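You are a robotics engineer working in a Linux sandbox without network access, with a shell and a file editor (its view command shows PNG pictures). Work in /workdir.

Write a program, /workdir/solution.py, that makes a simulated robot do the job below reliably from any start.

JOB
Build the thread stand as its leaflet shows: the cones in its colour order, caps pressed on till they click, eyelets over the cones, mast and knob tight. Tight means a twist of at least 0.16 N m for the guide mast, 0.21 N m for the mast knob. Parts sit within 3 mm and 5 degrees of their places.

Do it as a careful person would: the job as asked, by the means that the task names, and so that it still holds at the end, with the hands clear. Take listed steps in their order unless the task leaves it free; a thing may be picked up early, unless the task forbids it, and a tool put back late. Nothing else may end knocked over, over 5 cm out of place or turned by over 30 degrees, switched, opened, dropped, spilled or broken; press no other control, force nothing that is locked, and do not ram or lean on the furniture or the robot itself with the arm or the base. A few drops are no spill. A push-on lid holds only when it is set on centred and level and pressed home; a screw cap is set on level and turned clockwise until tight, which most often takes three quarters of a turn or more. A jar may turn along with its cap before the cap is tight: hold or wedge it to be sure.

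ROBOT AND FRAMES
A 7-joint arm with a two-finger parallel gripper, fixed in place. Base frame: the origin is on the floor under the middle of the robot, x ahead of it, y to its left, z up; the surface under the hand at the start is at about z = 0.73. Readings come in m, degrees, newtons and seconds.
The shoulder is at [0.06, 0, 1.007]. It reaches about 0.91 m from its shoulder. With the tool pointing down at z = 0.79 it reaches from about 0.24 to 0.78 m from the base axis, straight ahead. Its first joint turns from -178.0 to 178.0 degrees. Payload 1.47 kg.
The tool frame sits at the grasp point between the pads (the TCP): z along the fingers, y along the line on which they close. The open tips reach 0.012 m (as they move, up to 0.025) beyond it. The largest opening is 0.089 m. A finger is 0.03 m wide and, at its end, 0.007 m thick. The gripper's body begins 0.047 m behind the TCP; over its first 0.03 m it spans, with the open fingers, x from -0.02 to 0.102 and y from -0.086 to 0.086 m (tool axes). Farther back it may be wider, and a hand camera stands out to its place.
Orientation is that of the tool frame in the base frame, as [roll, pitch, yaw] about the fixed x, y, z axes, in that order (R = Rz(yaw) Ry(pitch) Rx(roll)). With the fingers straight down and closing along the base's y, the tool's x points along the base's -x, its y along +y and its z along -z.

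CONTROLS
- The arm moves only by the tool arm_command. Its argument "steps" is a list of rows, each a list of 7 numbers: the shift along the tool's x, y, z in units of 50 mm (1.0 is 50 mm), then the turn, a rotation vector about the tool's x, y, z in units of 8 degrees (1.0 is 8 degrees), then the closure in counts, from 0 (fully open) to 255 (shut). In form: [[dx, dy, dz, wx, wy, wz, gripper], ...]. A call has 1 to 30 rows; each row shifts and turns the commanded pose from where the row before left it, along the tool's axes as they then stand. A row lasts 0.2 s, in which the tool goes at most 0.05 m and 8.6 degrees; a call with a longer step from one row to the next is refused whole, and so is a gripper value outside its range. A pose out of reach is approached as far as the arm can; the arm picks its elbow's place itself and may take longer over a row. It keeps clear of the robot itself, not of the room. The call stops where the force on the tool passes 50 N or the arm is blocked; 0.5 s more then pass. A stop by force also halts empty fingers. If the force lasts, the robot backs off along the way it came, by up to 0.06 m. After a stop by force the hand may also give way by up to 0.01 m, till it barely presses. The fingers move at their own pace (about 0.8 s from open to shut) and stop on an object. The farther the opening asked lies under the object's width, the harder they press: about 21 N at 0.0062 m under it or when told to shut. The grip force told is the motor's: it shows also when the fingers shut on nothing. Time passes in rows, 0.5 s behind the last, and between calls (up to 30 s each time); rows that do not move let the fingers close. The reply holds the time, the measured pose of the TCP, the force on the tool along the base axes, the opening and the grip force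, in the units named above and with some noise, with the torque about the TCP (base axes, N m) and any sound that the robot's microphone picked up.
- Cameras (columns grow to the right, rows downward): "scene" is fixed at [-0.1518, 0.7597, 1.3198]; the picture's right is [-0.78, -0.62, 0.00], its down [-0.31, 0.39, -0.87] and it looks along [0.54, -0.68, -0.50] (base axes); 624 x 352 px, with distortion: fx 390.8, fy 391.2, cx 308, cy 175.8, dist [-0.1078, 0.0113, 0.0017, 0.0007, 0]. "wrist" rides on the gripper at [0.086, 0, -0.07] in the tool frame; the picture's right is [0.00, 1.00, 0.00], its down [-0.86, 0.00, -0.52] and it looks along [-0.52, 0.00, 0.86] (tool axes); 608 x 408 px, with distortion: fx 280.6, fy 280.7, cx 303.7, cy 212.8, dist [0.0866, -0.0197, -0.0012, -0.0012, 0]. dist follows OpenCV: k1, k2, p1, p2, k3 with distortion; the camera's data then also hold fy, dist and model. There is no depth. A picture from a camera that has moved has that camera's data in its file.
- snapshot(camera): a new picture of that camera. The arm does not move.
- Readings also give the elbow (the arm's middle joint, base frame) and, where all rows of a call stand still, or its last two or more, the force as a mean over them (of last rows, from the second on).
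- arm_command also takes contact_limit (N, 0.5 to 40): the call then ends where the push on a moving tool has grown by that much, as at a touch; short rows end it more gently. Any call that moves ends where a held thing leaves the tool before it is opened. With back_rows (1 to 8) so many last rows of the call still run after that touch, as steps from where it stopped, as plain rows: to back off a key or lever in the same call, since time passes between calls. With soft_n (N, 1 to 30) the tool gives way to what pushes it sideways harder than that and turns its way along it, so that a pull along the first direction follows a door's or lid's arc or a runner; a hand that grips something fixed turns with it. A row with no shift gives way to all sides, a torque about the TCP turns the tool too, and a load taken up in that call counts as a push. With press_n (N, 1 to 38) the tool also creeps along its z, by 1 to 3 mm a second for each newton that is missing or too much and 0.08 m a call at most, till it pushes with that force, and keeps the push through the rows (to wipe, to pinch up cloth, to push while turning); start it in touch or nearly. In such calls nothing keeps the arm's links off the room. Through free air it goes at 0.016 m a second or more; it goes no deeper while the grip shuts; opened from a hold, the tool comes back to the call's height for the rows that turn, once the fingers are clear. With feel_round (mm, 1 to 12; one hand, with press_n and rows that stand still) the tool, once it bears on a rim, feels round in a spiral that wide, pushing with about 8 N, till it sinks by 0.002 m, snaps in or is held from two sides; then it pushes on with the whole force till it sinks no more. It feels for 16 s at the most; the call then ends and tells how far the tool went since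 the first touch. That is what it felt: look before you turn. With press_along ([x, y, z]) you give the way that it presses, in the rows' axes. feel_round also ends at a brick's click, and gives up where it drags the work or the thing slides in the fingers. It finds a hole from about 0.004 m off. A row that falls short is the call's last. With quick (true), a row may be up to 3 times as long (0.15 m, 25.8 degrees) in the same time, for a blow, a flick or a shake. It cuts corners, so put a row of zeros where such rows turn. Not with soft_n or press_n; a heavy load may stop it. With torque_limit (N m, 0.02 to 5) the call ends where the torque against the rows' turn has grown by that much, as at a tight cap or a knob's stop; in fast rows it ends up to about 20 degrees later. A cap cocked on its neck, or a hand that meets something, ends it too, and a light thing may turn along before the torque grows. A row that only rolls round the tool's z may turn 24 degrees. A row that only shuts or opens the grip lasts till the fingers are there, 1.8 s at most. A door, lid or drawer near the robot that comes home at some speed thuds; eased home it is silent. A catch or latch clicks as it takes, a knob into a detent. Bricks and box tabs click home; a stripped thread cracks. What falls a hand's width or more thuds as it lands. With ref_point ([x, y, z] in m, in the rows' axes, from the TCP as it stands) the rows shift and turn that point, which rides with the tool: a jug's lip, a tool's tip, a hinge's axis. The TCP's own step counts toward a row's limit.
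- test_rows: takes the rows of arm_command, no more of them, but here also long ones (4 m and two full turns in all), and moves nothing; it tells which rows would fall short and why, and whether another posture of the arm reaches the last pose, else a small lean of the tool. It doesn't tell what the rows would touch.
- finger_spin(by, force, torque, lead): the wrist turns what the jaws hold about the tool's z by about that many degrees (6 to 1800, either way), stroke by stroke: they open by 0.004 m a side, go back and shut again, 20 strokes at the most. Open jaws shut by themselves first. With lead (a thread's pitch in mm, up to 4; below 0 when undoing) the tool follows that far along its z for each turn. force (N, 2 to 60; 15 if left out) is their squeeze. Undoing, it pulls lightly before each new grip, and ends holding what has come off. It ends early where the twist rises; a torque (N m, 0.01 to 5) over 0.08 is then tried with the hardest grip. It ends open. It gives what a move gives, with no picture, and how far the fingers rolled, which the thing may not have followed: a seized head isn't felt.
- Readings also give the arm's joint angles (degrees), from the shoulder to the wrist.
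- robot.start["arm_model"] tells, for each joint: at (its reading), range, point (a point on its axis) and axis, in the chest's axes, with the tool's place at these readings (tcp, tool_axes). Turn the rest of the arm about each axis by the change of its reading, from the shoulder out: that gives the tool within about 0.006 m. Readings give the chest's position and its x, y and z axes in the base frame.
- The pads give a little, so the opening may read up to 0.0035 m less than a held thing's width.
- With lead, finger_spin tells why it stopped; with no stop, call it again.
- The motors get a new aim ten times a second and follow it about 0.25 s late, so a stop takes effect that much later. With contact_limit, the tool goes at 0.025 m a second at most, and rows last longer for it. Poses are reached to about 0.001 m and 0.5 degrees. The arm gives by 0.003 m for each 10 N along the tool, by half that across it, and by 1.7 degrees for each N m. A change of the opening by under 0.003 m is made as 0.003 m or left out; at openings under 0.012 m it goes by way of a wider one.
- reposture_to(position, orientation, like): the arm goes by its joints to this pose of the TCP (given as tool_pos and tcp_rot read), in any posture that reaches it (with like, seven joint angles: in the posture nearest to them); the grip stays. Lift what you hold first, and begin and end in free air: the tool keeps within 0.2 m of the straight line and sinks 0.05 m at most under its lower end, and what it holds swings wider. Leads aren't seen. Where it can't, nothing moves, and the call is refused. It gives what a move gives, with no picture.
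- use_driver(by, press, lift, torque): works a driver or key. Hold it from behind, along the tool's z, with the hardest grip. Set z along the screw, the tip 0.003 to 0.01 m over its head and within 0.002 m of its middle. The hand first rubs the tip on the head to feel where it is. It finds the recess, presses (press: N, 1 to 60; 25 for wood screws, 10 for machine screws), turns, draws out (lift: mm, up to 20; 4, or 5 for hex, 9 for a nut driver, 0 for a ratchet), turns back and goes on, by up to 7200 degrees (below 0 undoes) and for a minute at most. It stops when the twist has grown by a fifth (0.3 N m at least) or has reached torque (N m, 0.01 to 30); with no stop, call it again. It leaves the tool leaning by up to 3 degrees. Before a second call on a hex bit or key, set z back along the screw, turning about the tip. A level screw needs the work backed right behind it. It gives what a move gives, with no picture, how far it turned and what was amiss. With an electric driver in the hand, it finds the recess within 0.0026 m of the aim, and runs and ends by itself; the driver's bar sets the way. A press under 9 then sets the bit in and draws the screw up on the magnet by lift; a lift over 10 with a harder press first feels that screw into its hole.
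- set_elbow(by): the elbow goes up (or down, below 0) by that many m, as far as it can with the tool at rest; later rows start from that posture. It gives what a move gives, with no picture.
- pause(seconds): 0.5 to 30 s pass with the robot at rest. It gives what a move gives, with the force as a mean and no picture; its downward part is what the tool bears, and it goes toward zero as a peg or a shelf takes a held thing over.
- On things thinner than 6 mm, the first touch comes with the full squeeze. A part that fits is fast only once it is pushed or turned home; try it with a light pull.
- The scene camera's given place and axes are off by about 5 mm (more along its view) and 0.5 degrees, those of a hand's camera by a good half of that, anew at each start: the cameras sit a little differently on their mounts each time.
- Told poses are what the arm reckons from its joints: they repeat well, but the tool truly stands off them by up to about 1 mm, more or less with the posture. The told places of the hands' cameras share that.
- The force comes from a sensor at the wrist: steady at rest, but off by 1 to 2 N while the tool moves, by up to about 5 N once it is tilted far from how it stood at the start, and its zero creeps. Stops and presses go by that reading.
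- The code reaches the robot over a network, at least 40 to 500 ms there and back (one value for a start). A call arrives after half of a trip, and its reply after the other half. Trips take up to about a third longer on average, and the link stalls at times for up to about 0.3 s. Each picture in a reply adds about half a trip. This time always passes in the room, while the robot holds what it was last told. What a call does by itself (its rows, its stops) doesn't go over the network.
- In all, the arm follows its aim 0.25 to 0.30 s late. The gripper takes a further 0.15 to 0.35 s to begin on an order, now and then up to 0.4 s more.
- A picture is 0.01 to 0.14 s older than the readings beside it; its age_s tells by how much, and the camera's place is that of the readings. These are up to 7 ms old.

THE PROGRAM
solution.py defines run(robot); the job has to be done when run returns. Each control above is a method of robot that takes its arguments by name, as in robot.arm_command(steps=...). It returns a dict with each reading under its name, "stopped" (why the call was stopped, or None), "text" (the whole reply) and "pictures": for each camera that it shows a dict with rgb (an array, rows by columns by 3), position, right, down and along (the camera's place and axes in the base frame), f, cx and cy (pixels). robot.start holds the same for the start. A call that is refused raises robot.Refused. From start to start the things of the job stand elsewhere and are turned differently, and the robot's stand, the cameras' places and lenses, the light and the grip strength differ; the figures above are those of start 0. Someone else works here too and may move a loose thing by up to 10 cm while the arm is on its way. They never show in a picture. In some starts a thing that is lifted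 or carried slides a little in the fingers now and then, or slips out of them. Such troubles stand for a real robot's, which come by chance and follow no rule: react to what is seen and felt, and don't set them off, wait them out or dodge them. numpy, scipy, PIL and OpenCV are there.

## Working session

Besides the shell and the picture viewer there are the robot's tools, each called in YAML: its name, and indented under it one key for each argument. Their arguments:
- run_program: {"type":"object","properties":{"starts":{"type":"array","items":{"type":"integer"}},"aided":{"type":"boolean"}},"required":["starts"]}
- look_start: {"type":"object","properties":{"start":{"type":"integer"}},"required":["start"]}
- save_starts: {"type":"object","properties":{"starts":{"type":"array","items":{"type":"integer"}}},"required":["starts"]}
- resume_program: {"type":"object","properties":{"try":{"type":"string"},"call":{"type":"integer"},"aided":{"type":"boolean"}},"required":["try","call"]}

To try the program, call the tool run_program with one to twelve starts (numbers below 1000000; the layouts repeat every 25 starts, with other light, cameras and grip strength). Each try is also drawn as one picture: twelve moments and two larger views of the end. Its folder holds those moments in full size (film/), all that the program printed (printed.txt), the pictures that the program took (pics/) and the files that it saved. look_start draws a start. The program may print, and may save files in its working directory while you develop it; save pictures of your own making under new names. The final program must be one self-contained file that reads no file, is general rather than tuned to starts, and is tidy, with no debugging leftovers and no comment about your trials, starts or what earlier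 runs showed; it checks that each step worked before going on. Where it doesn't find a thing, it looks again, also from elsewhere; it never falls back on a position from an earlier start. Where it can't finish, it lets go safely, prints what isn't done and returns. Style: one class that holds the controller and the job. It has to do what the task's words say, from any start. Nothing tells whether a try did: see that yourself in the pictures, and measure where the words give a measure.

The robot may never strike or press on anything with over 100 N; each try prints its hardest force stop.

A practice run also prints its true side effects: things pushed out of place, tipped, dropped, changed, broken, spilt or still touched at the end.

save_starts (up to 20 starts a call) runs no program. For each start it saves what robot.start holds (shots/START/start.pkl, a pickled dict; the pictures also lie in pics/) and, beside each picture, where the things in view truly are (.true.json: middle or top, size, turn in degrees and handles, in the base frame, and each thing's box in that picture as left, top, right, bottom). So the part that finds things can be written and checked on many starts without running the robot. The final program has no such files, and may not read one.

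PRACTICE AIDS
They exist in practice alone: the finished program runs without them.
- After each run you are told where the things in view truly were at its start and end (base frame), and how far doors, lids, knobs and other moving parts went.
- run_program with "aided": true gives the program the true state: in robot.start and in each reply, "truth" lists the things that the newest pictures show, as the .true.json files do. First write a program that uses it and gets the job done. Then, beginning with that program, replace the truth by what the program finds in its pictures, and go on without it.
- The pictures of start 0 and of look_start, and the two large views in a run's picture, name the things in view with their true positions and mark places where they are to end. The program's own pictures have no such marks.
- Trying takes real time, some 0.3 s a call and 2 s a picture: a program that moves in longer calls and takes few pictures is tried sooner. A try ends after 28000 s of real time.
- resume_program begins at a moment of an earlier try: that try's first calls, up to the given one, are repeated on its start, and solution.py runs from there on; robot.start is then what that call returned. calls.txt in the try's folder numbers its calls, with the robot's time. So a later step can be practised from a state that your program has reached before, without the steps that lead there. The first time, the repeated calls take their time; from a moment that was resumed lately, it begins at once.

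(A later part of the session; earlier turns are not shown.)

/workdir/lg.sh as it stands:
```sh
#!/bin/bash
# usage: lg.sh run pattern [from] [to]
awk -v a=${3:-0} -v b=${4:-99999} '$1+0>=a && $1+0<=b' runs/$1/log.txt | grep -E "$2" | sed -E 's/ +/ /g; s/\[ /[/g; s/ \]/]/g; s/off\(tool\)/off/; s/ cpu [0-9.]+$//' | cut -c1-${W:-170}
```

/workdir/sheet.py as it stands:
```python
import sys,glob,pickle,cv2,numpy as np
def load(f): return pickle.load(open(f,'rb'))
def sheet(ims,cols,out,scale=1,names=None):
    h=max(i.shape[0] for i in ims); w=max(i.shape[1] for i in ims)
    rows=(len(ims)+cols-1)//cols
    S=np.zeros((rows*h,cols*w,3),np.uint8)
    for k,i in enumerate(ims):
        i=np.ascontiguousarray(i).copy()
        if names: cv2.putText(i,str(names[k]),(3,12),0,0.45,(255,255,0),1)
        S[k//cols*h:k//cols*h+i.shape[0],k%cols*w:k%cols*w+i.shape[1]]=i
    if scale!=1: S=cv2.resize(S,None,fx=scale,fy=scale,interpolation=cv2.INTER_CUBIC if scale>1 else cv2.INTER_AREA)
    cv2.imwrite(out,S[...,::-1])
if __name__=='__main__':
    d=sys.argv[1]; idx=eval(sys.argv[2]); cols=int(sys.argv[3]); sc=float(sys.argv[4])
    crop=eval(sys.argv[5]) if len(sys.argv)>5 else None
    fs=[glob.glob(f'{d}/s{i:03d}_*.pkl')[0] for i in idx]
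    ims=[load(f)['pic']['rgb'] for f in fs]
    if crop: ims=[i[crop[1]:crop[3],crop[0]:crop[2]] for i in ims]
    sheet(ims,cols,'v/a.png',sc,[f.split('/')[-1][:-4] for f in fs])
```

run_program:
  starts: [0,1,2,3,4,5,6,7,8,9,10,18]
  aided: true

```text
start 0: the program ran to its end; ended at 1126 s after 561 calls; force stops 0; side effects: none; picture: runs/021_start0/film.png
truly, at the start (base frame, m): spool pin middle [0.565, -0.151, 0.81], turned -90.0 degrees; cone seat middle [0.47, -0.175, 0.751], turned -90.0 degrees; red thread cone middle [0.478, 0.33, 0.791], turned 125.0 degrees; spool pin middle [0.565, -0.197, 0.81], turned -90.0 degrees; cone seat middle [0.416, -0.272, 0.751], turned 50.0 degrees; yellow thread cone middle [0.383, 0.305, 0.791], turned -105.0 degrees; spool pin middle [0.565, -0.243, 0.81], turned -90.0 degrees; cone seat middle [0.304, -0.206, 0.751], turned -39.0 degrees; blue thread cone middle [0.56, 0.325, 0.791], turned -90.0 degrees; spool pin middle [0.565, -0.289, 0.81], turned -90.0 degrees; cone seat middle [0.643, -0.353, 0.742], turned 85.0 degrees; green thread cone middle [0.298, 0.288, 0.791], turned 5.0 degrees; thread guide middle [0.358, 0.05, 0.761], turned -90.0 degrees; spool cap middle [0.342, 0.481, 0.744], turned 133.0 degrees; spool cap middle [0.403, 0.414, 0.748], turned 8.0 degrees; spool cap middle [0.305, 0.412, 0.748], turned -52.0 degrees
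truly, at the end (base frame, m): cone seat middle [0.497, 0.164, 0.776], turned -67.0 degrees; red thread cone middle [0.497, 0.163, 0.82], turned 106.0 degrees; cone seat middle [0.497, 0.088, 0.776], turned 103.0 degrees; yellow thread cone middle [0.497, 0.089, 0.82], turned -91.0 degrees; cone seat middle [0.498, 0.012, 0.776], turned 12.0 degrees; blue thread cone middle [0.498, 0.012, 0.82], turned -148.0 degrees; cone seat middle [0.498, -0.064, 0.776], turned 133.0 degrees; green thread cone middle [0.498, -0.064, 0.82], turned -67.0 degrees; thread guide middle [0.452, 0.052, 0.771], turned -91.0 degrees; spool cap middle [0.497, -0.064, 0.883], turned 61.0 degrees; spool cap middle [0.497, 0.164, 0.883], turned -29.0 degrees; spool cap middle [0.497, 0.012, 0.883], turned -117.0 degrees; spool cap middle [0.497, 0.088, 0.883], turned -143.0 degrees; guide mast middle [0.557, 0.05, 0.867], turned 152.0 degrees; mast knob middle [0.366, -0.397, 0.74], turned -34.0 degrees; thread stand base middle [0.518, 0.05, 0.757], turned -90.0 degrees
Trying again, as the guide slipped out of the fingers.
There is no way to take the guide as it lies.
There is no way to take the guide as it lies.
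There is no way to take the guide as it lies.
There is no way to take the guide as it lies.
There is no way to take the guide as it lies.
There is no way to take the guide as it lies.
There is no way to take the guide as it lies.
There is no way to take the guide as it lies.
There is no way to take the guide as it lies.
There is no way to take the guide as it lies.
There is no way to take the guide as it lies.
Stopped, as the guide could not be fitted. Not fitted: knob, guide

start 1: the program ran to its end; ended at 1615 s after 828 calls; force stops 0; side effects: none; picture: runs/021_start1/film.png
truly, at the start (base frame, m): spool pin middle [0.506, 0.363, 0.81], turned -45.0 degrees; cone seat middle [0.499, 0.28, 0.751], turned 134.0 degrees; red thread cone middle [0.103, 0.626, 0.791], turned -45.0 degrees; spool pin middle [0.539, 0.331, 0.81], turned -45.0 degrees; cone seat middle [0.712, 0.271, 0.742], turned -179.0 degrees; yellow thread cone middle [0.128, 0.803, 0.791], turned -136.0 degrees; spool pin middle [0.571, 0.298, 0.81], turned -45.0 degrees; cone seat middle [0.371, 0.201, 0.751], turned 34.0 degrees; blue thread cone middle [0.166, 0.696, 0.791], turned -45.0 degrees; spool pin middle [0.604, 0.266, 0.81], turned -45.0 degrees; cone seat middle [0.448, 0.049, 0.751], turned -135.0 degrees; green thread cone middle [0.035, 0.671, 0.791], turned -148.0 degrees; thread guide middle [0.217, 0.359, 0.761], turned -45.0 degrees; spool cap middle [-0.045, 0.645, 0.748], turned 83.0 degrees; spool cap middle [0.003, 0.511, 0.748], turned 179.0 degrees; spool cap middle [-0.097, 0.581, 0.748], turned 35.0 degrees
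truly, at the end (base frame, m): cone seat middle [0.236, 0.538, 0.776], turned 177.0 degrees; red thread cone middle [0.236, 0.539, 0.82], turned -59.0 degrees; cone seat middle [0.397, 0.377, 0.776], turned -140.0 degrees; yellow thread cone middle [0.288, 0.485, 0.82], turned 143.0 degrees; cone seat middle [0.343, 0.43, 0.776], turned 43.0 degrees; blue thread cone middle [0.344, 0.429, 0.82], turned -67.0 degrees; cone seat middle [0.288, 0.485, 0.776], turned -54.0 degrees; green thread cone middle [0.397, 0.378, 0.82], turned 149.0 degrees; thread guide middle [0.126, 0.48, 0.78], turned 80.0 degrees; spool cap middle [0.236, 0.538, 0.883], turned 49.0 degrees; spool cap middle [0.397, 0.377, 0.883], turned 132.0 degrees; spool cap middle [0.343, 0.43, 0.883], turned -80.0 degrees; spool cap middle [0.287, 0.485, 0.883], turned -53.0 degrees; guide mast middle [0.359, 0.5, 0.867], turned -150.0 degrees; mast knob middle [0.559, 0.117, 0.749], turned 56.0 degrees; thread stand base middle [0.331, 0.472, 0.757], turned -45.0 degrees
Trying again, as the guide slipped out of the fingers.
Trying again, as the guide is not where it was.
Trying again, as the guide is not where it was.
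Trying again, as the guide is not where it was.
Trying again, as the guide is not where it was.
Trying again, as the guide is not where it was.
Trying again, as the guide is not where it was.
Stopped, as the guide could not be fitted. Not fitted: knob, guide

start 2: the program ran to its end; ended at 1356 s after 702 calls; force stops 0; side effects: none; picture: runs/021_start2/film.png
truly, at the start (base frame, m): spool pin middle [0.615, -0.051, 0.81], turned -90.0 degrees; cone seat middle [0.563, -0.288, 0.747], turned -68.0 degrees; red thread cone middle [0.477, 0.436, 0.791], turned 50.0 degrees; spool pin middle [0.615, -0.097, 0.81], turned -90.0 degrees; cone seat middle [0.551, -0.132, 0.751], turned -19.0 degrees; yellow thread cone middle [0.61, 0.52, 0.791], turned -90.0 degrees; spool pin middle [0.615, -0.143, 0.81], turned -90.0 degrees; cone seat middle [0.437, -0.122, 0.751], turned -109.0 degrees; blue thread cone middle [0.61, 0.425, 0.791], turned -90.0 degrees; spool pin middle [0.615, -0.189, 0.81], turned -90.0 degrees; cone seat middle [0.383, -0.213, 0.751], turned 140.0 degrees; green thread cone middle [0.515, 0.515, 0.791], turned -90.0 degrees; thread guide middle [0.407, 0.15, 0.761], turned -90.0 degrees; spool cap middle [0.403, 0.546, 0.748], turned -92.0 degrees; spool cap middle [0.352, 0.472, 0.748], turned 29.0 degrees; spool cap middle [0.405, 0.468, 0.748], turned -90.0 degrees
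truly, at the end (base frame, m): cone seat middle [0.548, 0.037, 0.776], turned -42.0 degrees; red thread cone middle [0.547, 0.264, 0.82], turned 35.0 degrees; cone seat middle [0.547, 0.189, 0.776], turned 14.0 degrees; yellow thread cone middle [0.548, 0.19, 0.82], turned 104.0 degrees; cone seat middle [0.547, 0.265, 0.776], turned -50.0 degrees; blue thread cone middle [0.549, 0.113, 0.82], turned -120.0 degrees; cone seat middle [0.548, 0.113, 0.776], turned -168.0 degrees; green thread cone middle [0.548, 0.037, 0.82], turned -118.0 degrees; thread guide middle [0.58, 0.15, 0.946], turned -90.0 degrees; spool cap middle [0.547, 0.264, 0.883], turned -115.0 degrees; spool cap middle [0.548, 0.113, 0.883], turned -75.0 degrees; spool cap middle [0.547, 0.19, 0.883], turned -125.0 degrees; spool cap middle [0.547, 0.036, 0.883], turned -123.0 degrees; guide mast middle [0.607, 0.15, 0.867], turned 162.0 degrees; mast knob middle [0.607, 0.15, 0.967], turned -109.0 degrees; thread stand base middle [0.567, 0.15, 0.757], turned -90.0 degrees
Trying again, as the guide slipped out of the fingers.
Trying again, as the guide slipped out of the fingers.
The thread stand is built.

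start 3: the program ran to its end; ended at 1050 s after 604 calls; force stops 0; side effects: none; picture: runs/021_start3/film.png
truly, at the start (base frame, m): spool pin middle [0.612, 0.257, 0.81], turned -45.0 degrees; cone seat middle [0.606, -0.053, 0.751], turned -41.0 degrees; red thread cone middle [0.209, 0.52, 0.791], turned -45.0 degrees; spool pin middle [0.645, 0.225, 0.81], turned -45.0 degrees; cone seat middle [0.652, 0.147, 0.751], turned -51.0 degrees; yellow thread cone middle [0.205, 0.658, 0.791], turned -45.0 degrees; spool pin middle [0.677, 0.192, 0.81], turned -45.0 degrees; cone seat middle [0.451, 0.068, 0.751], turned 113.0 degrees; blue thread cone middle [0.272, 0.59, 0.791], turned -45.0 degrees; spool pin middle [0.71, 0.16, 0.81], turned -45.0 degrees; cone seat middle [0.56, 0.013, 0.751], turned 63.0 degrees; green thread cone middle [0.141, 0.587, 0.791], turned -45.0 degrees; thread guide middle [0.324, 0.253, 0.761], turned -45.0 degrees; spool cap middle [0.214, 0.419, 0.748], turned 48.0 degrees; spool cap middle [0.095, 0.456, 0.748], turned -71.0 degrees; spool cap middle [0.097, 0.527, 0.748], turned 151.0 degrees
truly, at the end (base frame, m): cone seat middle [0.396, 0.378, 0.776], turned 70.0 degrees; red thread cone middle [0.343, 0.432, 0.82], turned -62.0 degrees; cone seat middle [0.342, 0.433, 0.776], turned 4.0 degrees; yellow thread cone middle [0.396, 0.379, 0.82], turned -47.0 degrees; cone seat middle [0.503, 0.271, 0.776], turned 131.0 degrees; blue thread cone middle [0.45, 0.324, 0.82], turned -110.0 degrees; cone seat middle [0.45, 0.325, 0.776], turned 75.0 degrees; green thread cone middle [0.503, 0.271, 0.82], turned -94.0 degrees; thread guide middle [0.446, 0.375, 0.946], turned -45.0 degrees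; spool cap middle [0.342, 0.432, 0.883], turned 79.0 degrees; spool cap middle [0.395, 0.378, 0.883], turned -80.0 degrees; spool cap middle [0.45, 0.325, 0.883], turned 111.0 degrees; spool cap middle [0.503, 0.271, 0.883], turned 137.0 degrees; guide mast middle [0.465, 0.394, 0.867], turned -167.0 degrees; mast knob middle [0.465, 0.394, 0.967], turned -138.0 degrees; thread stand base middle [0.437, 0.366, 0.757], turned -45.0 degrees
Trying again, as the mast came off.
Trying again, as the cap slipped out of the fingers.
The thread stand is built.

start 4: the program ran to its end; ended at 2377 s after 1088 calls; force stops 0; side effects: none; picture: runs/021_start4/film.png
truly, at the start (base frame, m): spool pin middle [0.577, 0.293, 0.81], turned -45.0 degrees; cone seat middle [0.513, 0.128, 0.751], turned 80.0 degrees; red thread cone middle [0.178, 0.57, 0.791], turned 120.0 degrees; spool pin middle [0.61, 0.26, 0.81], turned -45.0 degrees; cone seat middle [0.653, 0.149, 0.751], turned 47.0 degrees; yellow thread cone middle [0.17, 0.693, 0.791], turned -45.0 degrees; spool pin middle [0.642, 0.228, 0.81], turned -45.0 degrees; cone seat middle [0.755, 0.15, 0.749], turned 45.0 degrees; blue thread cone middle [0.237, 0.626, 0.791], turned -45.0 degrees; spool pin middle [0.675, 0.195, 0.81], turned -45.0 degrees; cone seat middle [0.554, -0.016, 0.751], turned -94.0 degrees; green thread cone middle [0.088, 0.405, 0.791], turned 130.0 degrees; thread guide middle [0.288, 0.288, 0.761], turned -45.0 degrees; spool cap middle [0.21, 0.501, 0.748], turned 120.0 degrees; spool cap middle [0.129, 0.513, 0.748], turned 78.0 degrees; spool cap middle [-0.022, 0.491, 0.745], turned -83.0 degrees
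truly, at the end (base frame, m): spool pin middle [0.36, 0.414, 0.815], turned -22.0 degrees; cone seat middle [0.307, 0.469, 0.776], turned 121.0 degrees; red thread cone middle [0.307, 0.469, 0.82], turned 101.0 degrees; cone seat middle [0.36, 0.415, 0.776], turned 35.0 degrees; yellow thread cone middle [0.359, 0.415, 0.82], turned -69.0 degrees; spool pin middle [0.414, 0.361, 0.815], turned -59.0 degrees; cone seat middle [0.468, 0.306, 0.776], turned 50.0 degrees; blue thread cone middle [0.414, 0.361, 0.82], turned -122.0 degrees; spool pin middle [0.468, 0.306, 0.815], turned -46.0 degrees; cone seat middle [0.414, 0.361, 0.776], turned -32.0 degrees; green thread cone middle [0.468, 0.307, 0.82], turned 66.0 degrees; thread guide middle [0.288, 0.288, 0.761], turned -45.0 degrees; spool cap middle [0.307, 0.469, 0.883], turned 109.0 degrees; spool cap middle [0.129, 0.514, 0.748], turned 78.0 degrees; spool cap middle [-0.023, 0.49, 0.744], turned -86.0 degrees; spool cap middle [0.045, 0.514, 0.748], turned 130.0 degrees
Trying again, as the pin slipped out of the fingers.
Trying again, as the pin slipped out of the fingers.
Trying again, as the seat slipped out of the fingers.
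Trying again, as a cap did not click.
Trying again, as a cap did not click.
Trying again, as a cap did not click.
Trying again, as a cap did not click.
Trying again, as a cap did not click.
Trying again, as a cap did not click.
Trying again, as a cap did not click.
Trying again, as a cap did not click.
Trying again, as a cap did not click.
Trying again, as a cap did not click.
Trying again, as a cap did not click.
Trying again, as a cap did not click.
Stopped, as the cap could not be fitted. Not fitted: cap, cap, cap, cap, knob, guide

start 5: the program ran to its end; ended at 1436 s after 717 calls; force stops 0; side effects: none; picture: runs/021_start5/film.png
truly, at the start (base frame, m): spool pin middle [0.648, 0.293, 0.81], turned -45.0 degrees; cone seat middle [0.641, 0.173, 0.751], turned -134.0 degrees; red thread cone middle [0.277, 0.526, 0.791], turned -160.0 degrees; spool pin middle [0.68, 0.26, 0.81], turned -45.0 degrees; cone seat middle [0.831, 0.209, 0.747], turned -121.0 degrees; yellow thread cone middle [0.24, 0.693, 0.791], turned -45.0 degrees; spool pin middle [0.713, 0.228, 0.81], turned -45.0 degrees; cone seat middle [0.8, 0.102, 0.747], turned 27.0 degrees; blue thread cone middle [0.308, 0.626, 0.791], turned -45.0 degrees; spool pin middle [0.745, 0.195, 0.81], turned -45.0 degrees; cone seat middle [0.582, 0.09, 0.751], turned -139.0 degrees; green thread cone middle [0.177, 0.622, 0.791], turned -45.0 degrees; thread guide middle [0.359, 0.288, 0.761], turned -45.0 degrees; spool cap middle [0.173, 0.386, 0.748], turned -103.0 degrees; spool cap middle [0.104, 0.449, 0.748], turned -89.0 degrees; spool cap middle [0.152, 0.508, 0.748], turned 88.0 degrees
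truly, at the end (base frame, m): cone seat middle [0.376, 0.468, 0.776], turned 130.0 degrees; red thread cone middle [0.377, 0.469, 0.82], turned -173.0 degrees; cone seat middle [0.538, 0.307, 0.776], turned -153.0 degrees; yellow thread cone middle [0.43, 0.415, 0.82], turned -70.0 degrees; cone seat middle [0.484, 0.36, 0.776], turned 98.0 degrees; blue thread cone middle [0.484, 0.36, 0.82], turned -132.0 degrees; cone seat middle [0.43, 0.414, 0.776], turned -42.0 degrees; green thread cone middle [0.538, 0.308, 0.82], turned -78.0 degrees; thread guide middle [0.452, 0.384, 0.774], turned -45.0 degrees; spool cap middle [0.538, 0.307, 0.883], turned -143.0 degrees; spool cap middle [0.484, 0.36, 0.883], turned -168.0 degrees; spool cap middle [0.377, 0.468, 0.883], turned 67.0 degrees; spool cap middle [0.43, 0.414, 0.883], turned -29.0 degrees; guide mast middle [0.5, 0.429, 0.867], turned -166.0 degrees; mast knob middle [0.604, -0.018, 0.749], turned -148.0 degrees; thread stand base middle [0.472, 0.401, 0.757], turned -45.0 degrees
Trying again, as the seat slipped out of the fingers.
Trying again, as the seat slipped out of the fingers.
Trying again, as the seat is not where it was.
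Trying again, as the guide slipped out of the fingers.
There is no way to take the guide as it lies.
There is no way to take the guide as it lies.
There is no way to take the guide as it lies.
There is no way to take the guide as it lies.
There is no way to take the guide as it lies.
There is no way to take the guide as it lies.
There is no way to take the guide as it lies.
There is no way to take the guide as it lies.
There is no way to take the guide as it lies.
There is no way to take the guide as it lies.
There is no way to take the guide as it lies.
Stopped, as the guide could not be fitted. Not fitted: knob, guide

start 6: the program ran to its end; ended at 1205 s after 645 calls; force stops 0; side effects: none; picture: runs/021_start6/film.png
truly, at the start (base frame, m): spool pin middle [0.615, -0.101, 0.81], turned -90.0 degrees; cone seat middle [0.557, -0.118, 0.751], turned 38.0 degrees; red thread cone middle [0.505, 0.365, 0.791], turned -25.0 degrees; spool pin middle [0.615, -0.147, 0.81], turned -90.0 degrees; cone seat middle [0.561, -0.219, 0.751], turned -84.0 degrees; yellow thread cone middle [0.61, 0.47, 0.791], turned -90.0 degrees; spool pin middle [0.615, -0.193, 0.81], turned -90.0 degrees; cone seat middle [0.603, -0.338, 0.748], turned 3.0 degrees; blue thread cone middle [0.61, 0.375, 0.791], turned -90.0 degrees; spool pin middle [0.615, -0.239, 0.81], turned -90.0 degrees; cone seat middle [0.37, -0.289, 0.751], turned 152.0 degrees; green thread cone middle [0.515, 0.465, 0.791], turned -90.0 degrees; thread guide middle [0.408, 0.1, 0.761], turned -90.0 degrees; spool cap middle [0.331, 0.34, 0.744], turned 154.0 degrees; spool cap middle [0.405, 0.359, 0.748], turned -90.0 degrees; spool cap middle [0.368, 0.416, 0.748],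 turned -107.0 degrees
truly, at the end (base frame, m): cone seat middle [0.547, 0.214, 0.776], turned 70.0 degrees; red thread cone middle [0.547, 0.215, 0.82], turned 137.0 degrees; cone seat middle [0.547, 0.139, 0.776], turned -99.0 degrees; yellow thread cone middle [0.547, 0.138, 0.82], turned -100.0 degrees; cone seat middle [0.547, -0.014, 0.776], turned 42.0 degrees; blue thread cone middle [0.546, 0.062, 0.82], turned -150.0 degrees; cone seat middle [0.547, 0.062, 0.776], turned -142.0 degrees; green thread cone middle [0.547, -0.015, 0.82], turned -135.0 degrees; thread guide middle [0.58, 0.099, 0.946], turned -89.0 degrees; spool cap middle [0.547, -0.014, 0.883], turned 112.0 degrees; spool cap middle [0.547, 0.214, 0.883], turned -127.0 degrees; spool cap middle [0.547, 0.138, 0.883], turned -142.0 degrees; spool cap middle [0.547, 0.062, 0.883], turned 93.0 degrees; guide mast middle [0.607, 0.1, 0.867], turned 161.0 degrees; mast knob middle [0.607, 0.1, 0.967], turned 70.0 degrees; thread stand base middle [0.567, 0.1, 0.757], turned -90.0 degrees
Trying again, as the red slipped out of the fingers.
Trying again, as the red slipped out of the fingers.
Trying again, as the yellow is not where it was.
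The thread stand is built.

start 7: the program ran to its end; ended at 1321 s after 619 calls; force stops 0; side effects: none; picture: runs/021_start7/film.png
truly, at the start (base frame, m): spool pin middle [0.615, -0.101, 0.81], turned -90.0 degrees; cone seat middle [0.443, -0.216, 0.751], turned -178.0 degrees; red thread cone middle [0.527, 0.394, 0.791], turned 99.0 degrees; spool pin middle [0.615, -0.147, 0.81], turned -90.0 degrees; cone seat middle [0.656, -0.326, 0.749], turned -97.0 degrees; yellow thread cone middle [0.646, 0.478, 0.791], turned -97.0 degrees; spool pin middle [0.615, -0.193, 0.81], turned -90.0 degrees; cone seat middle [0.357, -0.199, 0.751], turned -179.0 degrees; blue thread cone middle [0.61, 0.375, 0.791], turned -90.0 degrees; spool pin middle [0.615, -0.239, 0.81], turned -90.0 degrees; cone seat middle [0.367, -0.31, 0.751], turned 115.0 degrees; green thread cone middle [0.385, 0.325, 0.791], turned 2.0 degrees; thread guide middle [0.407, 0.1, 0.761], turned -90.0 degrees; spool cap middle [0.587, 0.495, 0.748], turned 81.0 degrees; spool cap middle [0.376, 0.469, 0.748], turned 111.0 degrees; spool cap middle [0.39, 0.401, 0.748], turned 1.0 degrees
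truly, at the end (base frame, m): cone seat middle [0.548, 0.214, 0.776], turned -126.0 degrees; red thread cone middle [0.547, 0.215, 0.82], turned 90.0 degrees; cone seat middle [0.547, -0.014, 0.776], turned -102.0 degrees; yellow thread cone middle [0.546, 0.139, 0.82], turned -127.0 degrees; cone seat middle [0.547, 0.062, 0.776], turned -132.0 degrees; blue thread cone middle [0.546, 0.06, 0.82], turned -105.0 degrees; cone seat middle [0.547, 0.138, 0.776], turned 111.0 degrees; green thread cone middle [0.546, -0.014, 0.82], turned -74.0 degrees; thread guide middle [0.55, 0.099, 0.773], turned -90.0 degrees; spool cap middle [0.547, -0.014, 0.883], turned 40.0 degrees; spool cap middle [0.547, 0.061, 0.883], turned 50.0 degrees; spool cap middle [0.546, 0.139, 0.883], turned -75.0 degrees; spool cap middle [0.547, 0.214, 0.883], turned -10.0 degrees; guide mast middle [0.607, 0.1, 0.867], turned 159.0 degrees; mast knob middle [0.561, -0.261, 0.749], turned 131.0 degrees; thread stand base middle [0.568, 0.1, 0.757], turned -90.0 degrees
Trying again, as the cap slipped out of the fingers.
Trying again, as the cap slipped out of the fingers.
Trying again, as the guide slipped out of the fingers.
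There is no way to take the guide as it lies.
There is no way to take the guide as it lies.
There is no way to take the guide as it lies.
There is no way to take the guide as it lies.
There is no way to take the guide as it lies.
There is no way to take the guide as it lies.
There is no way to take the guide as it lies.
There is no way to take the guide as it lies.
There is no way to take the guide as it lies.
There is no way to take the guide as it lies.
There is no way to take the guide as it lies.
Stopped, as the guide could not be fitted. Not fitted: knob, guide

start 8: the program ran to its end; ended at 1110 s after 637 calls; force stops 0; side effects: none; picture: runs/021_start8/film.png
truly, at the start (base frame, m): spool pin middle [0.615, -0.101, 0.81], turned -90.0 degrees; cone seat middle [0.686, -0.218, 0.747], turned 121.0 degrees; red thread cone middle [0.342, 0.441, 0.791], turned 171.0 degrees; spool pin middle [0.615, -0.147, 0.81], turned -90.0 degrees; cone seat middle [0.656, -0.33, 0.749], turned 121.0 degrees; yellow thread cone middle [0.61, 0.47, 0.791], turned -90.0 degrees; spool pin middle [0.615, -0.193, 0.81], turned -90.0 degrees; cone seat middle [0.512, -0.18, 0.751], turned -14.0 degrees; blue thread cone middle [0.61, 0.375, 0.791], turned -90.0 degrees; spool pin middle [0.615, -0.239, 0.81], turned -90.0 degrees; cone seat middle [0.367, -0.164, 0.751], turned -139.0 degrees; green thread cone middle [0.523, 0.439, 0.791], turned -176.0 degrees; thread guide middle [0.407, 0.1, 0.761], turned -90.0 degrees; spool cap middle [0.509, 0.538, 0.744], turned -3.0 degrees; spool cap middle [0.406, 0.321, 0.748], turned -21.0 degrees; spool cap middle [0.462, 0.453, 0.748], turned -95.0 degrees
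truly, at the end (base frame, m): cone seat middle [0.548, 0.062, 0.776], turned -158.0 degrees; red thread cone middle [0.548, 0.214, 0.82], turned 145.0 degrees; cone seat middle [0.547, -0.014, 0.776], turned 97.0 degrees; yellow thread cone middle [0.548, 0.137, 0.82], turned -113.0 degrees; cone seat middle [0.548, 0.214, 0.776], turned 31.0 degrees; blue thread cone middle [0.548, 0.062, 0.82], turned -110.0 degrees; cone seat middle [0.547, 0.138, 0.776], turned -45.0 degrees; green thread cone middle [0.547, -0.014, 0.82], turned 146.0 degrees; thread guide middle [0.58, 0.1, 0.946], turned -90.0 degrees; spool cap middle [0.547, -0.014, 0.883], turned 113.0 degrees; spool cap middle [0.547, 0.062, 0.883], turned -50.0 degrees; spool cap middle [0.547, 0.138, 0.883], turned -98.0 degrees; spool cap middle [0.547, 0.214, 0.883], turned 54.0 degrees; guide mast middle [0.607, 0.1, 0.867], turned 162.0 degrees; mast knob middle [0.607, 0.1, 0.967], turned 169.0 degrees; thread stand base middle [0.568, 0.1, 0.757], turned -90.0 degrees
Trying again, as the seat slipped out of the fingers.
Trying again, as the yellow slipped out of the fingers.
The thread stand is built.

start 9: the program ran to its end; ended at 1338 s after 663 calls; force stops 0; side effects: none; picture: runs/021_start9/film.png
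truly, at the start (base frame, m): spool pin middle [0.665, -0.101, 0.81], turned -90.0 degrees; cone seat middle [0.607, -0.122, 0.751], turned -3.0 degrees; red thread cone middle [0.511, 0.334, 0.791], turned -128.0 degrees; spool pin middle [0.665, -0.147, 0.81], turned -90.0 degrees; cone seat middle [0.738, -0.319, 0.742], turned 136.0 degrees; yellow thread cone middle [0.66, 0.47, 0.791], turned -90.0 degrees; spool pin middle [0.665, -0.193, 0.81], turned -90.0 degrees; cone seat middle [0.598, -0.285, 0.751], turned -148.0 degrees; blue thread cone middle [0.66, 0.375, 0.791], turned -90.0 degrees; spool pin middle [0.665, -0.239, 0.81], turned -90.0 degrees; cone seat middle [0.484, -0.116, 0.751], turned -158.0 degrees; green thread cone middle [0.565, 0.465, 0.791], turned -90.0 degrees; thread guide middle [0.457, 0.1, 0.761], turned -90.0 degrees; spool cap middle [0.4, 0.272, 0.748], turned -92.0 degrees; spool cap middle [0.443, 0.402, 0.748], turned 17.0 degrees; spool cap middle [0.505, 0.413, 0.748], turned 37.0 degrees
truly, at the end (base frame, m): cone seat middle [0.597, 0.138, 0.776], turned -13.0 degrees; red thread cone middle [0.597, 0.215, 0.82], turned 170.0 degrees; cone seat middle [0.597, -0.014, 0.776], turned 168.0 degrees; yellow thread cone middle [0.596, 0.139, 0.82], turned -132.0 degrees; cone seat middle [0.597, 0.063, 0.776], turned -104.0 degrees; blue thread cone middle [0.597, 0.063, 0.82], turned -103.0 degrees; cone seat middle [0.597, 0.215, 0.776], turned -105.0 degrees; green thread cone middle [0.597, -0.014, 0.82], turned -119.0 degrees; thread guide middle [0.63, 0.1, 0.946], turned -90.0 degrees; spool cap middle [0.597, 0.138, 0.883], turned -125.0 degrees; spool cap middle [0.597, -0.014, 0.883], turned -28.0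 degrees; spool cap middle [0.597, 0.215, 0.883], turned 73.0 degrees; spool cap middle [0.597, 0.062, 0.883], turned 142.0 degrees; guide mast middle [0.657, 0.1, 0.867], turned -64.0 degrees; mast knob middle [0.657, 0.1, 0.967], turned 22.0 degrees; thread stand base middle [0.617, 0.1, 0.757], turned -90.0 degrees
Trying again, as the pin slipped out of the fingers.
Trying again, as the red slipped out of the fingers.
Trying again, as the red slipped out of the fingers.
The thread stand is built.

start 10: the program ran to its end; ended at 1316 s after 722 calls; force stops 0; side effects: none; picture: runs/021_start10/film.png
truly, at the start (base frame, m): spool pin middle [0.648, 0.293, 0.81], turned -45.0 degrees; cone seat middle [0.598, 0.209, 0.751], turned -45.0 degrees; red thread cone middle [0.251, 0.504, 0.791], turned -12.0 degrees; spool pin middle [0.68, 0.26, 0.81], turned -45.0 degrees; cone seat middle [0.786, 0.132, 0.751], turned 58.0 degrees; yellow thread cone middle [0.24, 0.693, 0.791], turned -45.0 degrees; spool pin middle [0.713, 0.228, 0.81], turned -45.0 degrees; cone seat middle [0.525, 0.097, 0.751], turned -88.0 degrees; blue thread cone middle [0.308, 0.626, 0.791], turned -45.0 degrees; spool pin middle [0.745, 0.195, 0.81], turned -45.0 degrees; cone seat middle [0.586, 0.001, 0.751], turned -107.0 degrees; green thread cone middle [0.177, 0.622, 0.791], turned -45.0 degrees; thread guide middle [0.359, 0.288, 0.761], turned -45.0 degrees; spool cap middle [0.185, 0.419, 0.748], turned 57.0 degrees; spool cap middle [0.127, 0.591, 0.748], turned 122.0 degrees; spool cap middle [0.132, 0.511, 0.748], turned -45.0 degrees
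truly, at the end (base frame, m): cone seat middle [0.378, 0.468, 0.776], turned -29.0 degrees; red thread cone middle [0.378, 0.469, 0.82], turned -28.0 degrees; cone seat middle [0.538, 0.306, 0.776], turned 68.0 degrees; yellow thread cone middle [0.429, 0.415, 0.82], turned -119.0 degrees; cone seat middle [0.485, 0.359, 0.776], turned -100.0 degrees; blue thread cone middle [0.484, 0.359, 0.82], turned -87.0 degrees; cone seat middle [0.43, 0.415, 0.776], turned -68.0 degrees; green thread cone middle [0.539, 0.305, 0.82], turned -86.0 degrees; thread guide middle [0.481, 0.41, 0.946], turned -45.0 degrees; spool cap middle [0.538, 0.306, 0.883], turned 47.0 degrees; spool cap middle [0.484, 0.36, 0.883], turned 84.0 degrees; spool cap middle [0.377, 0.468, 0.883], turned -79.0 degrees; spool cap middle [0.43, 0.415, 0.883], turned 87.0 degrees; guide mast middle [0.5, 0.43, 0.867], turned -31.0 degrees; mast knob middle [0.5, 0.43, 0.967], turned 151.0 degrees; thread stand base middle [0.472, 0.402, 0.757], turned -45.0 degrees
Trying again, as the seat slipped out of the fingers.
Trying again, as the guide slipped out of the fingers.
The thread stand is built.

start 18: the program ran to its end; ended at 1838 s after 774 calls; force stops 0; side effects: none; picture: runs/021_start18/film.png
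truly, at the start (base frame, m): spool pin middle [0.648, 0.293, 0.81], turned -45.0 degrees; cone seat middle [0.674, 0.18, 0.751], turned 31.0 degrees; red thread cone middle [0.281, 0.525, 0.791], turned -68.0 degrees; spool pin middle [0.68, 0.26, 0.81], turned -45.0 degrees; cone seat middle [0.806, 0.11, 0.747], turned -31.0 degrees; yellow thread cone middle [0.24, 0.693, 0.791], turned -45.0 degrees; spool pin middle [0.713, 0.228, 0.81], turned -45.0 degrees; cone seat middle [0.808, 0.242, 0.742], turned -14.0 degrees; blue thread cone middle [0.308, 0.626, 0.791], turned -45.0 degrees; spool pin middle [0.745, 0.195, 0.81], turned -45.0 degrees; cone seat middle [0.625, -0.025, 0.751], turned -60.0 degrees; green thread cone middle [0.088, 0.472, 0.791], turned -148.0 degrees; thread guide middle [0.359, 0.288, 0.761], turned -45.0 degrees; spool cap middle [0.084, 0.672, 0.739], turned 91.0 degrees; spool cap middle [0.159, 0.418, 0.748], turned 28.0 degrees; spool cap middle [0.196, 0.51, 0.748], turned -31.0 degrees
truly, at the end (base frame, m): cone seat middle [0.378, 0.468, 0.776], turned 73.0 degrees; red thread cone middle [0.378, 0.467, 0.82], turned -77.0 degrees; cone seat middle [0.485, 0.361, 0.776], turned 137.0 degrees; yellow thread cone middle [0.43, 0.414, 0.82], turned -83.0 degrees; cone seat middle [0.538, 0.307, 0.776], turned 27.0 degrees; blue thread cone middle [0.484, 0.362, 0.82], turned -104.0 degrees; cone seat middle [0.431, 0.414, 0.776], turned 54.0 degrees; green thread cone middle [0.539, 0.308, 0.82], turned 140.0 degrees; thread guide middle [0.481, 0.41, 0.946], turned -45.0 degrees; spool cap middle [0.539, 0.307, 0.883], turned 35.0 degrees; spool cap middle [0.484, 0.361, 0.883], turned -29.0 degrees; spool cap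 middle [0.377, 0.468, 0.883], turned -62.0 degrees; spool cap middle [0.431, 0.414, 0.883], turned 172.0 degrees; guide mast middle [0.5, 0.429, 0.867], turned -155.0 degrees; mast knob middle [0.5, 0.429, 0.967], turned 59.0 degrees; thread stand base middle [0.472, 0.402, 0.757], turned -45.0 degrees
Trying again, as the yellow is not where it was.
Trying again, as the cap is not where it was.
Trying again, as the cap is not where it was.
Trying again, as the guide slipped out of the fingers.
The thread stand is built.
```

```bash
cd /workdir; grep -n "STEP\|PRINT" runs/021_start4/log.txt | cut -c1-110 | head -40
```

```text
58: 106 c33  === STEP mast [60.  0.  0.] real 458 cpu 64
85: 228 c81  === STEP pin [  0. 114.   0.] real 711 cpu 67
94: 256 c92   PRINT Trying again, as the pin slipped out of the fingers.
134: 323 c119   PRINT Trying again, as the pin slipped out of the fingers.
233: 496 c196  === STEP pin [ 0. 38.  0.] real 1039 cpu 95
254: 539 c217  === STEP pin [  0. -38.   0.] real 1106 cpu 98
274: 582 c238  === STEP pin [   0. -114.    0.] real 1183 cpu 101
294: 623 c258  === STEP seat [  0. 114.   0.] real 1246 cpu 104
311: 668 c278  === STEP seat [ 0. 38.  0.] real 1313 cpu 106
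328: 710 c296  === STEP seat [  0. -38.   0.] real 1379 cpu 109
347: 758 c317  === STEP seat [   0. -114.    0.] real 1451 cpu 111
358: 792 c329   PRINT Trying again, as the seat slipped out of the fingers.
399: 879 c365  === STEP red [  0. 114.   0.] real 1646 cpu 125
417: 925 c385  === STEP yellow [ 0. 38.  0.] real 1724 cpu 127
434: 968 c403  === STEP blue [  0. -38.   0.] real 1791 cpu 130
451:1011 c421  === STEP green [   0. -114.    0.] real 1868 cpu 132
471:1062 c443  === STEP cap [  0. 114.   0.] real 1954 cpu 136
489:1147 c491   PRINT Trying again, as a cap did not click.
515:1258 c545   PRINT Trying again, as a cap did not click.
541:1369 c599   PRINT Trying again, as a cap did not click.
567:1479 c653   PRINT Trying again, as a cap did not click.
593:1591 c707   PRINT Trying again, as a cap did not click.
619:1702 c761   PRINT Trying again, as a cap did not click.
645:1813 c815   PRINT Trying again, as a cap did not click.
671:1925 c869   PRINT Trying again, as a cap did not click.
697:2038 c923   PRINT Trying again, as a cap did not click.
723:2149 c977   PRINT Trying again, as a cap did not click.
749:2259 c1031   PRINT Trying again, as a cap did not click.
775:2370 c1085   PRINT Trying again, as a cap did not click.
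776:2370 c1085  PRINT Stopped, as the cap could not be fitted. Not fitted: cap, cap, cap, cap, knob, guide
```

```bash
cd /workdir && ./lg.sh 021_start4 "." 1062 1260; ./lg.sh 021_start4 "." 440 500 | tail -22
```

```text
1062 c443 snap 104 [467.4 306.1 911.] wrist 228 J [20 11 19 113 -5 56 -44]
1062 c443 sits green True [467.6 306.7 820.8] err [-0.4 0.7 0.8] tilt 0.0/0 q0.69
1062 c443 === STEP cap [0. 114. 0.] real 1954
1062 c443 plan cap cost 2.5 pick [524.8 73.3 765.2 140.7 -2.4 3.6] place [528.8 62.2 900.3 142.8 -0. -0.] lift 0.0 lean 0 open 45
1070 c447 snap 105 [227.2 481.9 846.6] wrist 238 J [39 19 33 117 -14 47 -48]
1076 c450 snap 106 [210.6 502.8 810.5] wrist 141 J [57 25 17 112 -6 47 42]
1076 c450 examine cap True [105, 106] [210.4 501.5 749.2] err [0.4 0.5 1.2] tilt 0.0/0 q0.94
1076 c450 plan cap cost 1.1 pick [523.5 73.3 765.7 137.4 0. 0.] place [528.8 62.2 900.3 132.8 -0. -0.] lift 0.0 lean -0 open 45
1082 c452 . 10r [210.5 501.6 766.1] F [-0.4 -0.6 0.3] Tz 0.01 o45.1
1084 c453 took cap o28.1 grasp [-0.1 0. 26.1]
1090 c457 snap 107 [307.7 467. 952.2] wrist 133 J [50 12 12 105 -2 64 49]
1090 c457 hold cap moved [-0.7 -0.1 0.4] [0. 0.1 -0.] [306.8 466.9 934.7] err [0.8 -0.1 0.7] tilt 0.4/1 q0.77 snap 107
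1090 c457 aim [306.5 467.7 886.8] off 0.03 0.19
1094 c458 . 8r [307.3 468.3 918.4] F [-0.4 -0.5 -0.2] Tz 0.0 o28.1
1096 c459 . 5r [307.1 468.6 910.7] F [-0.2 -0.4 0.6] Tz 0.0 o28.1
1098 c460 . 6r [307.5 468.6 901.4] F [-0.5 -0.4 1.4] Tz 0.0 o28.1 stopped in row 6: TOUCH
1098 c460 peck cap ON off 0.55 -0.78 over rim -11.9
1118 c473 pressed False [307. 468. 895.] [0. -0.6 10.7]
1127 c478 . 11r [306.6 469.1 916.] F [-0.1 -0.5 1.] Tz 0.0 o0.0 stopped in row 7: TOUCH
1147 c491 pressed False [306.2 467.2 915.7] [-0.7 -0.3 14.4]
1147 c491 PRINT Trying again, as a cap did not click.
1152 c493 . 5r [305. 464.6 946.4] F [-0.4 -0.3 0.] Tz 0.0 o14.1
1157 c496 snap 108 [368.3 416.5 1073.4] wrist 71 J [55 13 6 83 -15 90 116]
1163 c498 snap 109 [401.9 419.3 1072.8] wrist 194 J [38 13 16 84 -4 84 -12]
1163 c498 BOARD [387. 387.3 764.8] 45.00
1163 c498 RECOVER cap [306.4 468.1 877.5]
1177 c501 snap 110 [278.2 474.5 989.8] wrist 282 J [38 10 30 102 -6 69 -98]
1182 c503 snap 111 [320.5 494.4 989.8] wrist 180 J [46 17 19 92 -6 71 4]
1187 c505 snap 112 [327.7 447.9 989.8] wrist 78 J [51 10 9 102 -2 69 103]
1191 c508 snap 113 [297.8 475.2 1020.1] wrist 74 J [53 11 11 95 -3 74 108]
1196 c510 snap 114 [300.7 458.3 1020.6] wrist 180 J [45 8 19 99 -2 74 2]
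1196 c510 locate
1196 c510 cap [306.6 468.2 883.8] err [-0.4 0.2 0.8] tilt 0.0/0 q1.00
1196 c510 cap [128.6 514. 747.8] err [-0.4 1. -0.2] tilt 3.1/0 q0.98
1196 c510 cap [44.7 513.9 747.2] tilt 1.9 q0.93
1196 c510 cap [-23.5 492. 741.2] err [-1.5 1. -3.8] tilt 17.5/29 q0.61
1196 c510 knob [681.7 243.9 749.2] tilt 6.5 q0.79
1196 c510 guide [288.4 288.7 761.] err [0.4 0.7 0.] tilt 0.5/0 q0.94
1196 c510 RECOVERED cap [306.6 468.2 883.8] err [-0.4 0.2 0.8] tilt 0.0/0 
1196 c510 plan cap cost 1.0 pick [529.1 62.2 900.3 182.8 0. 0.] place [528.8 62.2 900.3 182.8 -0. -0.] lift 0.0 lean -0 open 45
1206 c512 . 26r [307. 468.7 900.4] F [-0.3 -0.5 0.1] Tz -0.01 o45.1
1208 c513 took cap o27.8 grasp [-0.8 -0. 25.9]
1210 c514 . 1r [307.3 469. 900.6] F [-0.4 -0.4 3.2] Tz 0.0 o27.8
1229 c527 pressed False [307. 467.8 896.8] [-0.1 -0.4 14.7]
1239 c532 . 11r [306.8 467.6 916.1] F [-0.2 -0.2 0.8] Tz 0.0 o0.0 stopped in row 8: TOUCH
1258 c545 pressed False [306.4 466.5 915.9] [-0.5 -0.7 14.3]
1258 c545 PRINT Trying again, as a cap did not click.
 460 c178 snap 42 [186.4 430. 921.8] wrist 180 J [63 -1 11 126 0 55 0]
 460 c178 examine pin True [41, 42] [183.9 428.1 745.6] err [1.9 2.1 0.6] tilt 90.0/90 q0.94
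 460 c178 plan pin cost 29.6 pick [436.5 67.7 769.6 262.1 15.1 25.9] place [524. 64.8 864.1 280.2 -15.5 -58.] lift 0.0 lean -60 open 29
 466 c181 snap 43 [225.6 403.5 814.6] wrist 262 J [51 11 6 133 42 46 -126]
 466 c181 examine pin True [41, 42, 43] [182.7 427.7 745.7] err [0.7 1.7 0.7] tilt 90.0/90 q0.91
 466 c181 plan pin cost 26.5 pick [434.3 67.9 769.6 260.3 15.8 25.5] place [524. 64.8 864.1 280.2 -15.5 -58.] lift 0.0 lean -60 open 29
 472 c183 . 10r [222.6 402.3 769.3] F [-0.2 0.2 -0.2] Tz 0.0 o29.2
 473 c184 took pin o11.8 grasp [90.6 -0. 79.7]
 481 c188 snap 44 [283.9 474.3 924.3] wrist 280 J [78 23 10 109 -63 81 -47]
 481 c188 hold pin moved [-0.1 -0.3 0.] [0.1 0. -0.2] [306.9 468.3 877.1] err [-1.1 0.3 0.1] tilt 0.1/179 q0.67 snap 44
 481 c188 aim [306.2 467.8 744.8] off 0.12 -0.14
 484 c189 . 6r [282.9 473.9 903.] F [0.5 -0.6 -0.8] Tz 0.06 o11.8
 484 c190 snap 45 [282.9 473.9 903.] wrist 280 J [78 24 10 109 -64 80 -45]
 484 c190 hold pin moved [-0.7 -1.2 0.8] [0.3 -0.2 -0.4] [306.5 467.2 855.9] err [-0.5 0.2 0.9] tilt 0.6/179 q0.88 snap 45
 488 c191 . 4r [283. 473.9 888.7] F [0.5 -0.8 -1.] Tz 0.09 o11.5
 490 c192 . 5r [282.2 473.8 880.3] F [0.7 -0.7 -1.1] Tz 0.1 o11.5
 492 c193 . 8r [282.3 474.9 862.4] F [0.6 -0.6 -0.4] Tz 0.09 o11.8 stopped in row 8: TOUCH
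 492 c193 peck pin ON off -0.11 0.54 over rim -20.4
 496 c196 snap 46 [281.9 473.9 907.8] wrist 280 J [78 24 11 109 -63 80 -45]
 496 c196 sits pin True [306.4 467.9 815.8] err [0.4 -0.1 0.8] tilt 0.0/180 q0.97
 496 c196 === STEP pin [0. 38. 0.] real 1039
 496 c196 plan pin cost 0.7 pick [594.4 29.5 859. 282.5 0. -0.2] place [511.5 54.1 864.3 280.9 0. -0.] lift 0.0 lean 0 open 29
```

```bash
cd /workdir && grep -l "sits pin.*/1[78][0-9]" runs/*/log.txt; grep -h "sits pin.*/1[78][0-9]" runs/*/log.txt | cut -c1-150; echo; grep -c "PRINT.*pin slipped" runs/*/log.txt | grep -v ":0"; cat tv.py | head -60
```

```text
runs/012_start0/log.txt
runs/021_start4/log.txt
 493 c290   sits pin False [497.3  12.4 815.8] err [0.3 0.4 0.8] tilt 0.0/180 q0.96
 508 c298   sits pin True [497.3  12.4 815.8] err [0.3 0.4 0.8] tilt 0.0/180 q0.78
 496 c196   sits pin True [306.4 467.9 815.8] err [ 0.4 -0.1  0.8] tilt 0.0/180 q0.97

runs/011_start0/log.txt:1
runs/018_start9/log.txt:1
runs/021_start4/log.txt:2
runs/021_start9/log.txt:1
import pickle,glob,sys,time,os,types
import numpy as np,cv2
np.set_printoptions(precision=2,suppress=True,linewidth=170)
for f in sorted(glob.glob('/workdir/src/*.py')): exec(compile(open(f).read(),f,'exec'))
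from sheet import sheet
I0=(np.zeros(3),np.eye(3))
def load(d,mount=I0):
    V=[]
    for f in sorted(glob.glob(d+'/s[0-9]*.pkl')):
        x=pickle.load(open(f,'rb')); r=x['r']
        if x['pic']['rgb'].shape[1]==624 and x['pic']['rgb'].shape[0]==352: continue
        tool=(np.array(r['tool_pos'])*1000,Rotation.from_euler('xyz',r['tcp_rot'],degrees=True).as_matrix())
        v=make_view(x['pic'],tool,r['opening']*1000,mount); v.name=f.split('/')[-1][:-4]; v.truth=x['truth']; V.append(v)
    return V
def draw(v,items,sc=2,crop=None):
    im=cv2.resize(v.rgb.astype(np.uint8),None,fx=sc,fy=sc,interpolation=cv2.INTER_CUBIC)
    for sh,p in items:
        P,N,L,K=contour(sh,p[0][None],p[1][None],v.eye)
        for u,l,k in zip(project(v,P[0]),L[0],K):
            if l>0 and np.abs(u).max()<2000: cv2.circle(im,tuple(np.round((u+0.5)*sc-0.5).astype(int).tolist()),1 if sc>1 else 0,[(0,255,0),(255,255,0),(255,0,255),(0,255,255),(255,255,255)][k],-1)
    if crop is not None:
        c,r=crop; u=((project(v,c)+0.5)*sc).astype(int); im=cv2.copyMakeBorder(im,r,r,r,r,0); u=np.clip(u,0,np.array(im.shape[1::-1])-2*r); im=im[u[1]:u[1]+2*r,u[0]:u[0]+2*r]
    return im
def truebase(truth):
    g=[t for t in truth if t['name']=='thread guide'][0]; R=turned(UP*(g['yaw']+90))
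    return np.r_[np.array(g['centre'][:2])*1000,765]+R@[139.5,0,0],R
def mv(m): return np.r_[m[0],Rotation.from_matrix(m[1]).as_rotvec(degrees=True)]
def loadrun(d,idx=None):
    S=pickle.load(open(f'/workdir/runs/{d}/snaps.pk','rb')); V=[]
    for n,x in enumerate(S):
        if idx is not None and n not in idx: continue
        pic=dict(x['pic'],rgb=cv2.imread(f'/workdir/runs/{d}/p{n:03d}.png')[...,::-1].copy())
        v=make_view(pic,x['tool'],x['opening'],x['mount']); v.n=n; v.truth=x['truth']; v.parts=x['parts']; v.base=x['base']; v.opening=x['opening']; V.append(v)
    return V
```

```bash
cd /workdir && python3 - <<'E'
import cv2,numpy as np
ims=[cv2.imread(f'runs/021_start4/p{n:03d}.png') for n in (41,42,43,44,45,46)]
cv2.imwrite('v/a.png',np.vstack([np.hstack(ims[:3]),np.hstack(ims[3:])]))
E
```

```text
(no output)
```

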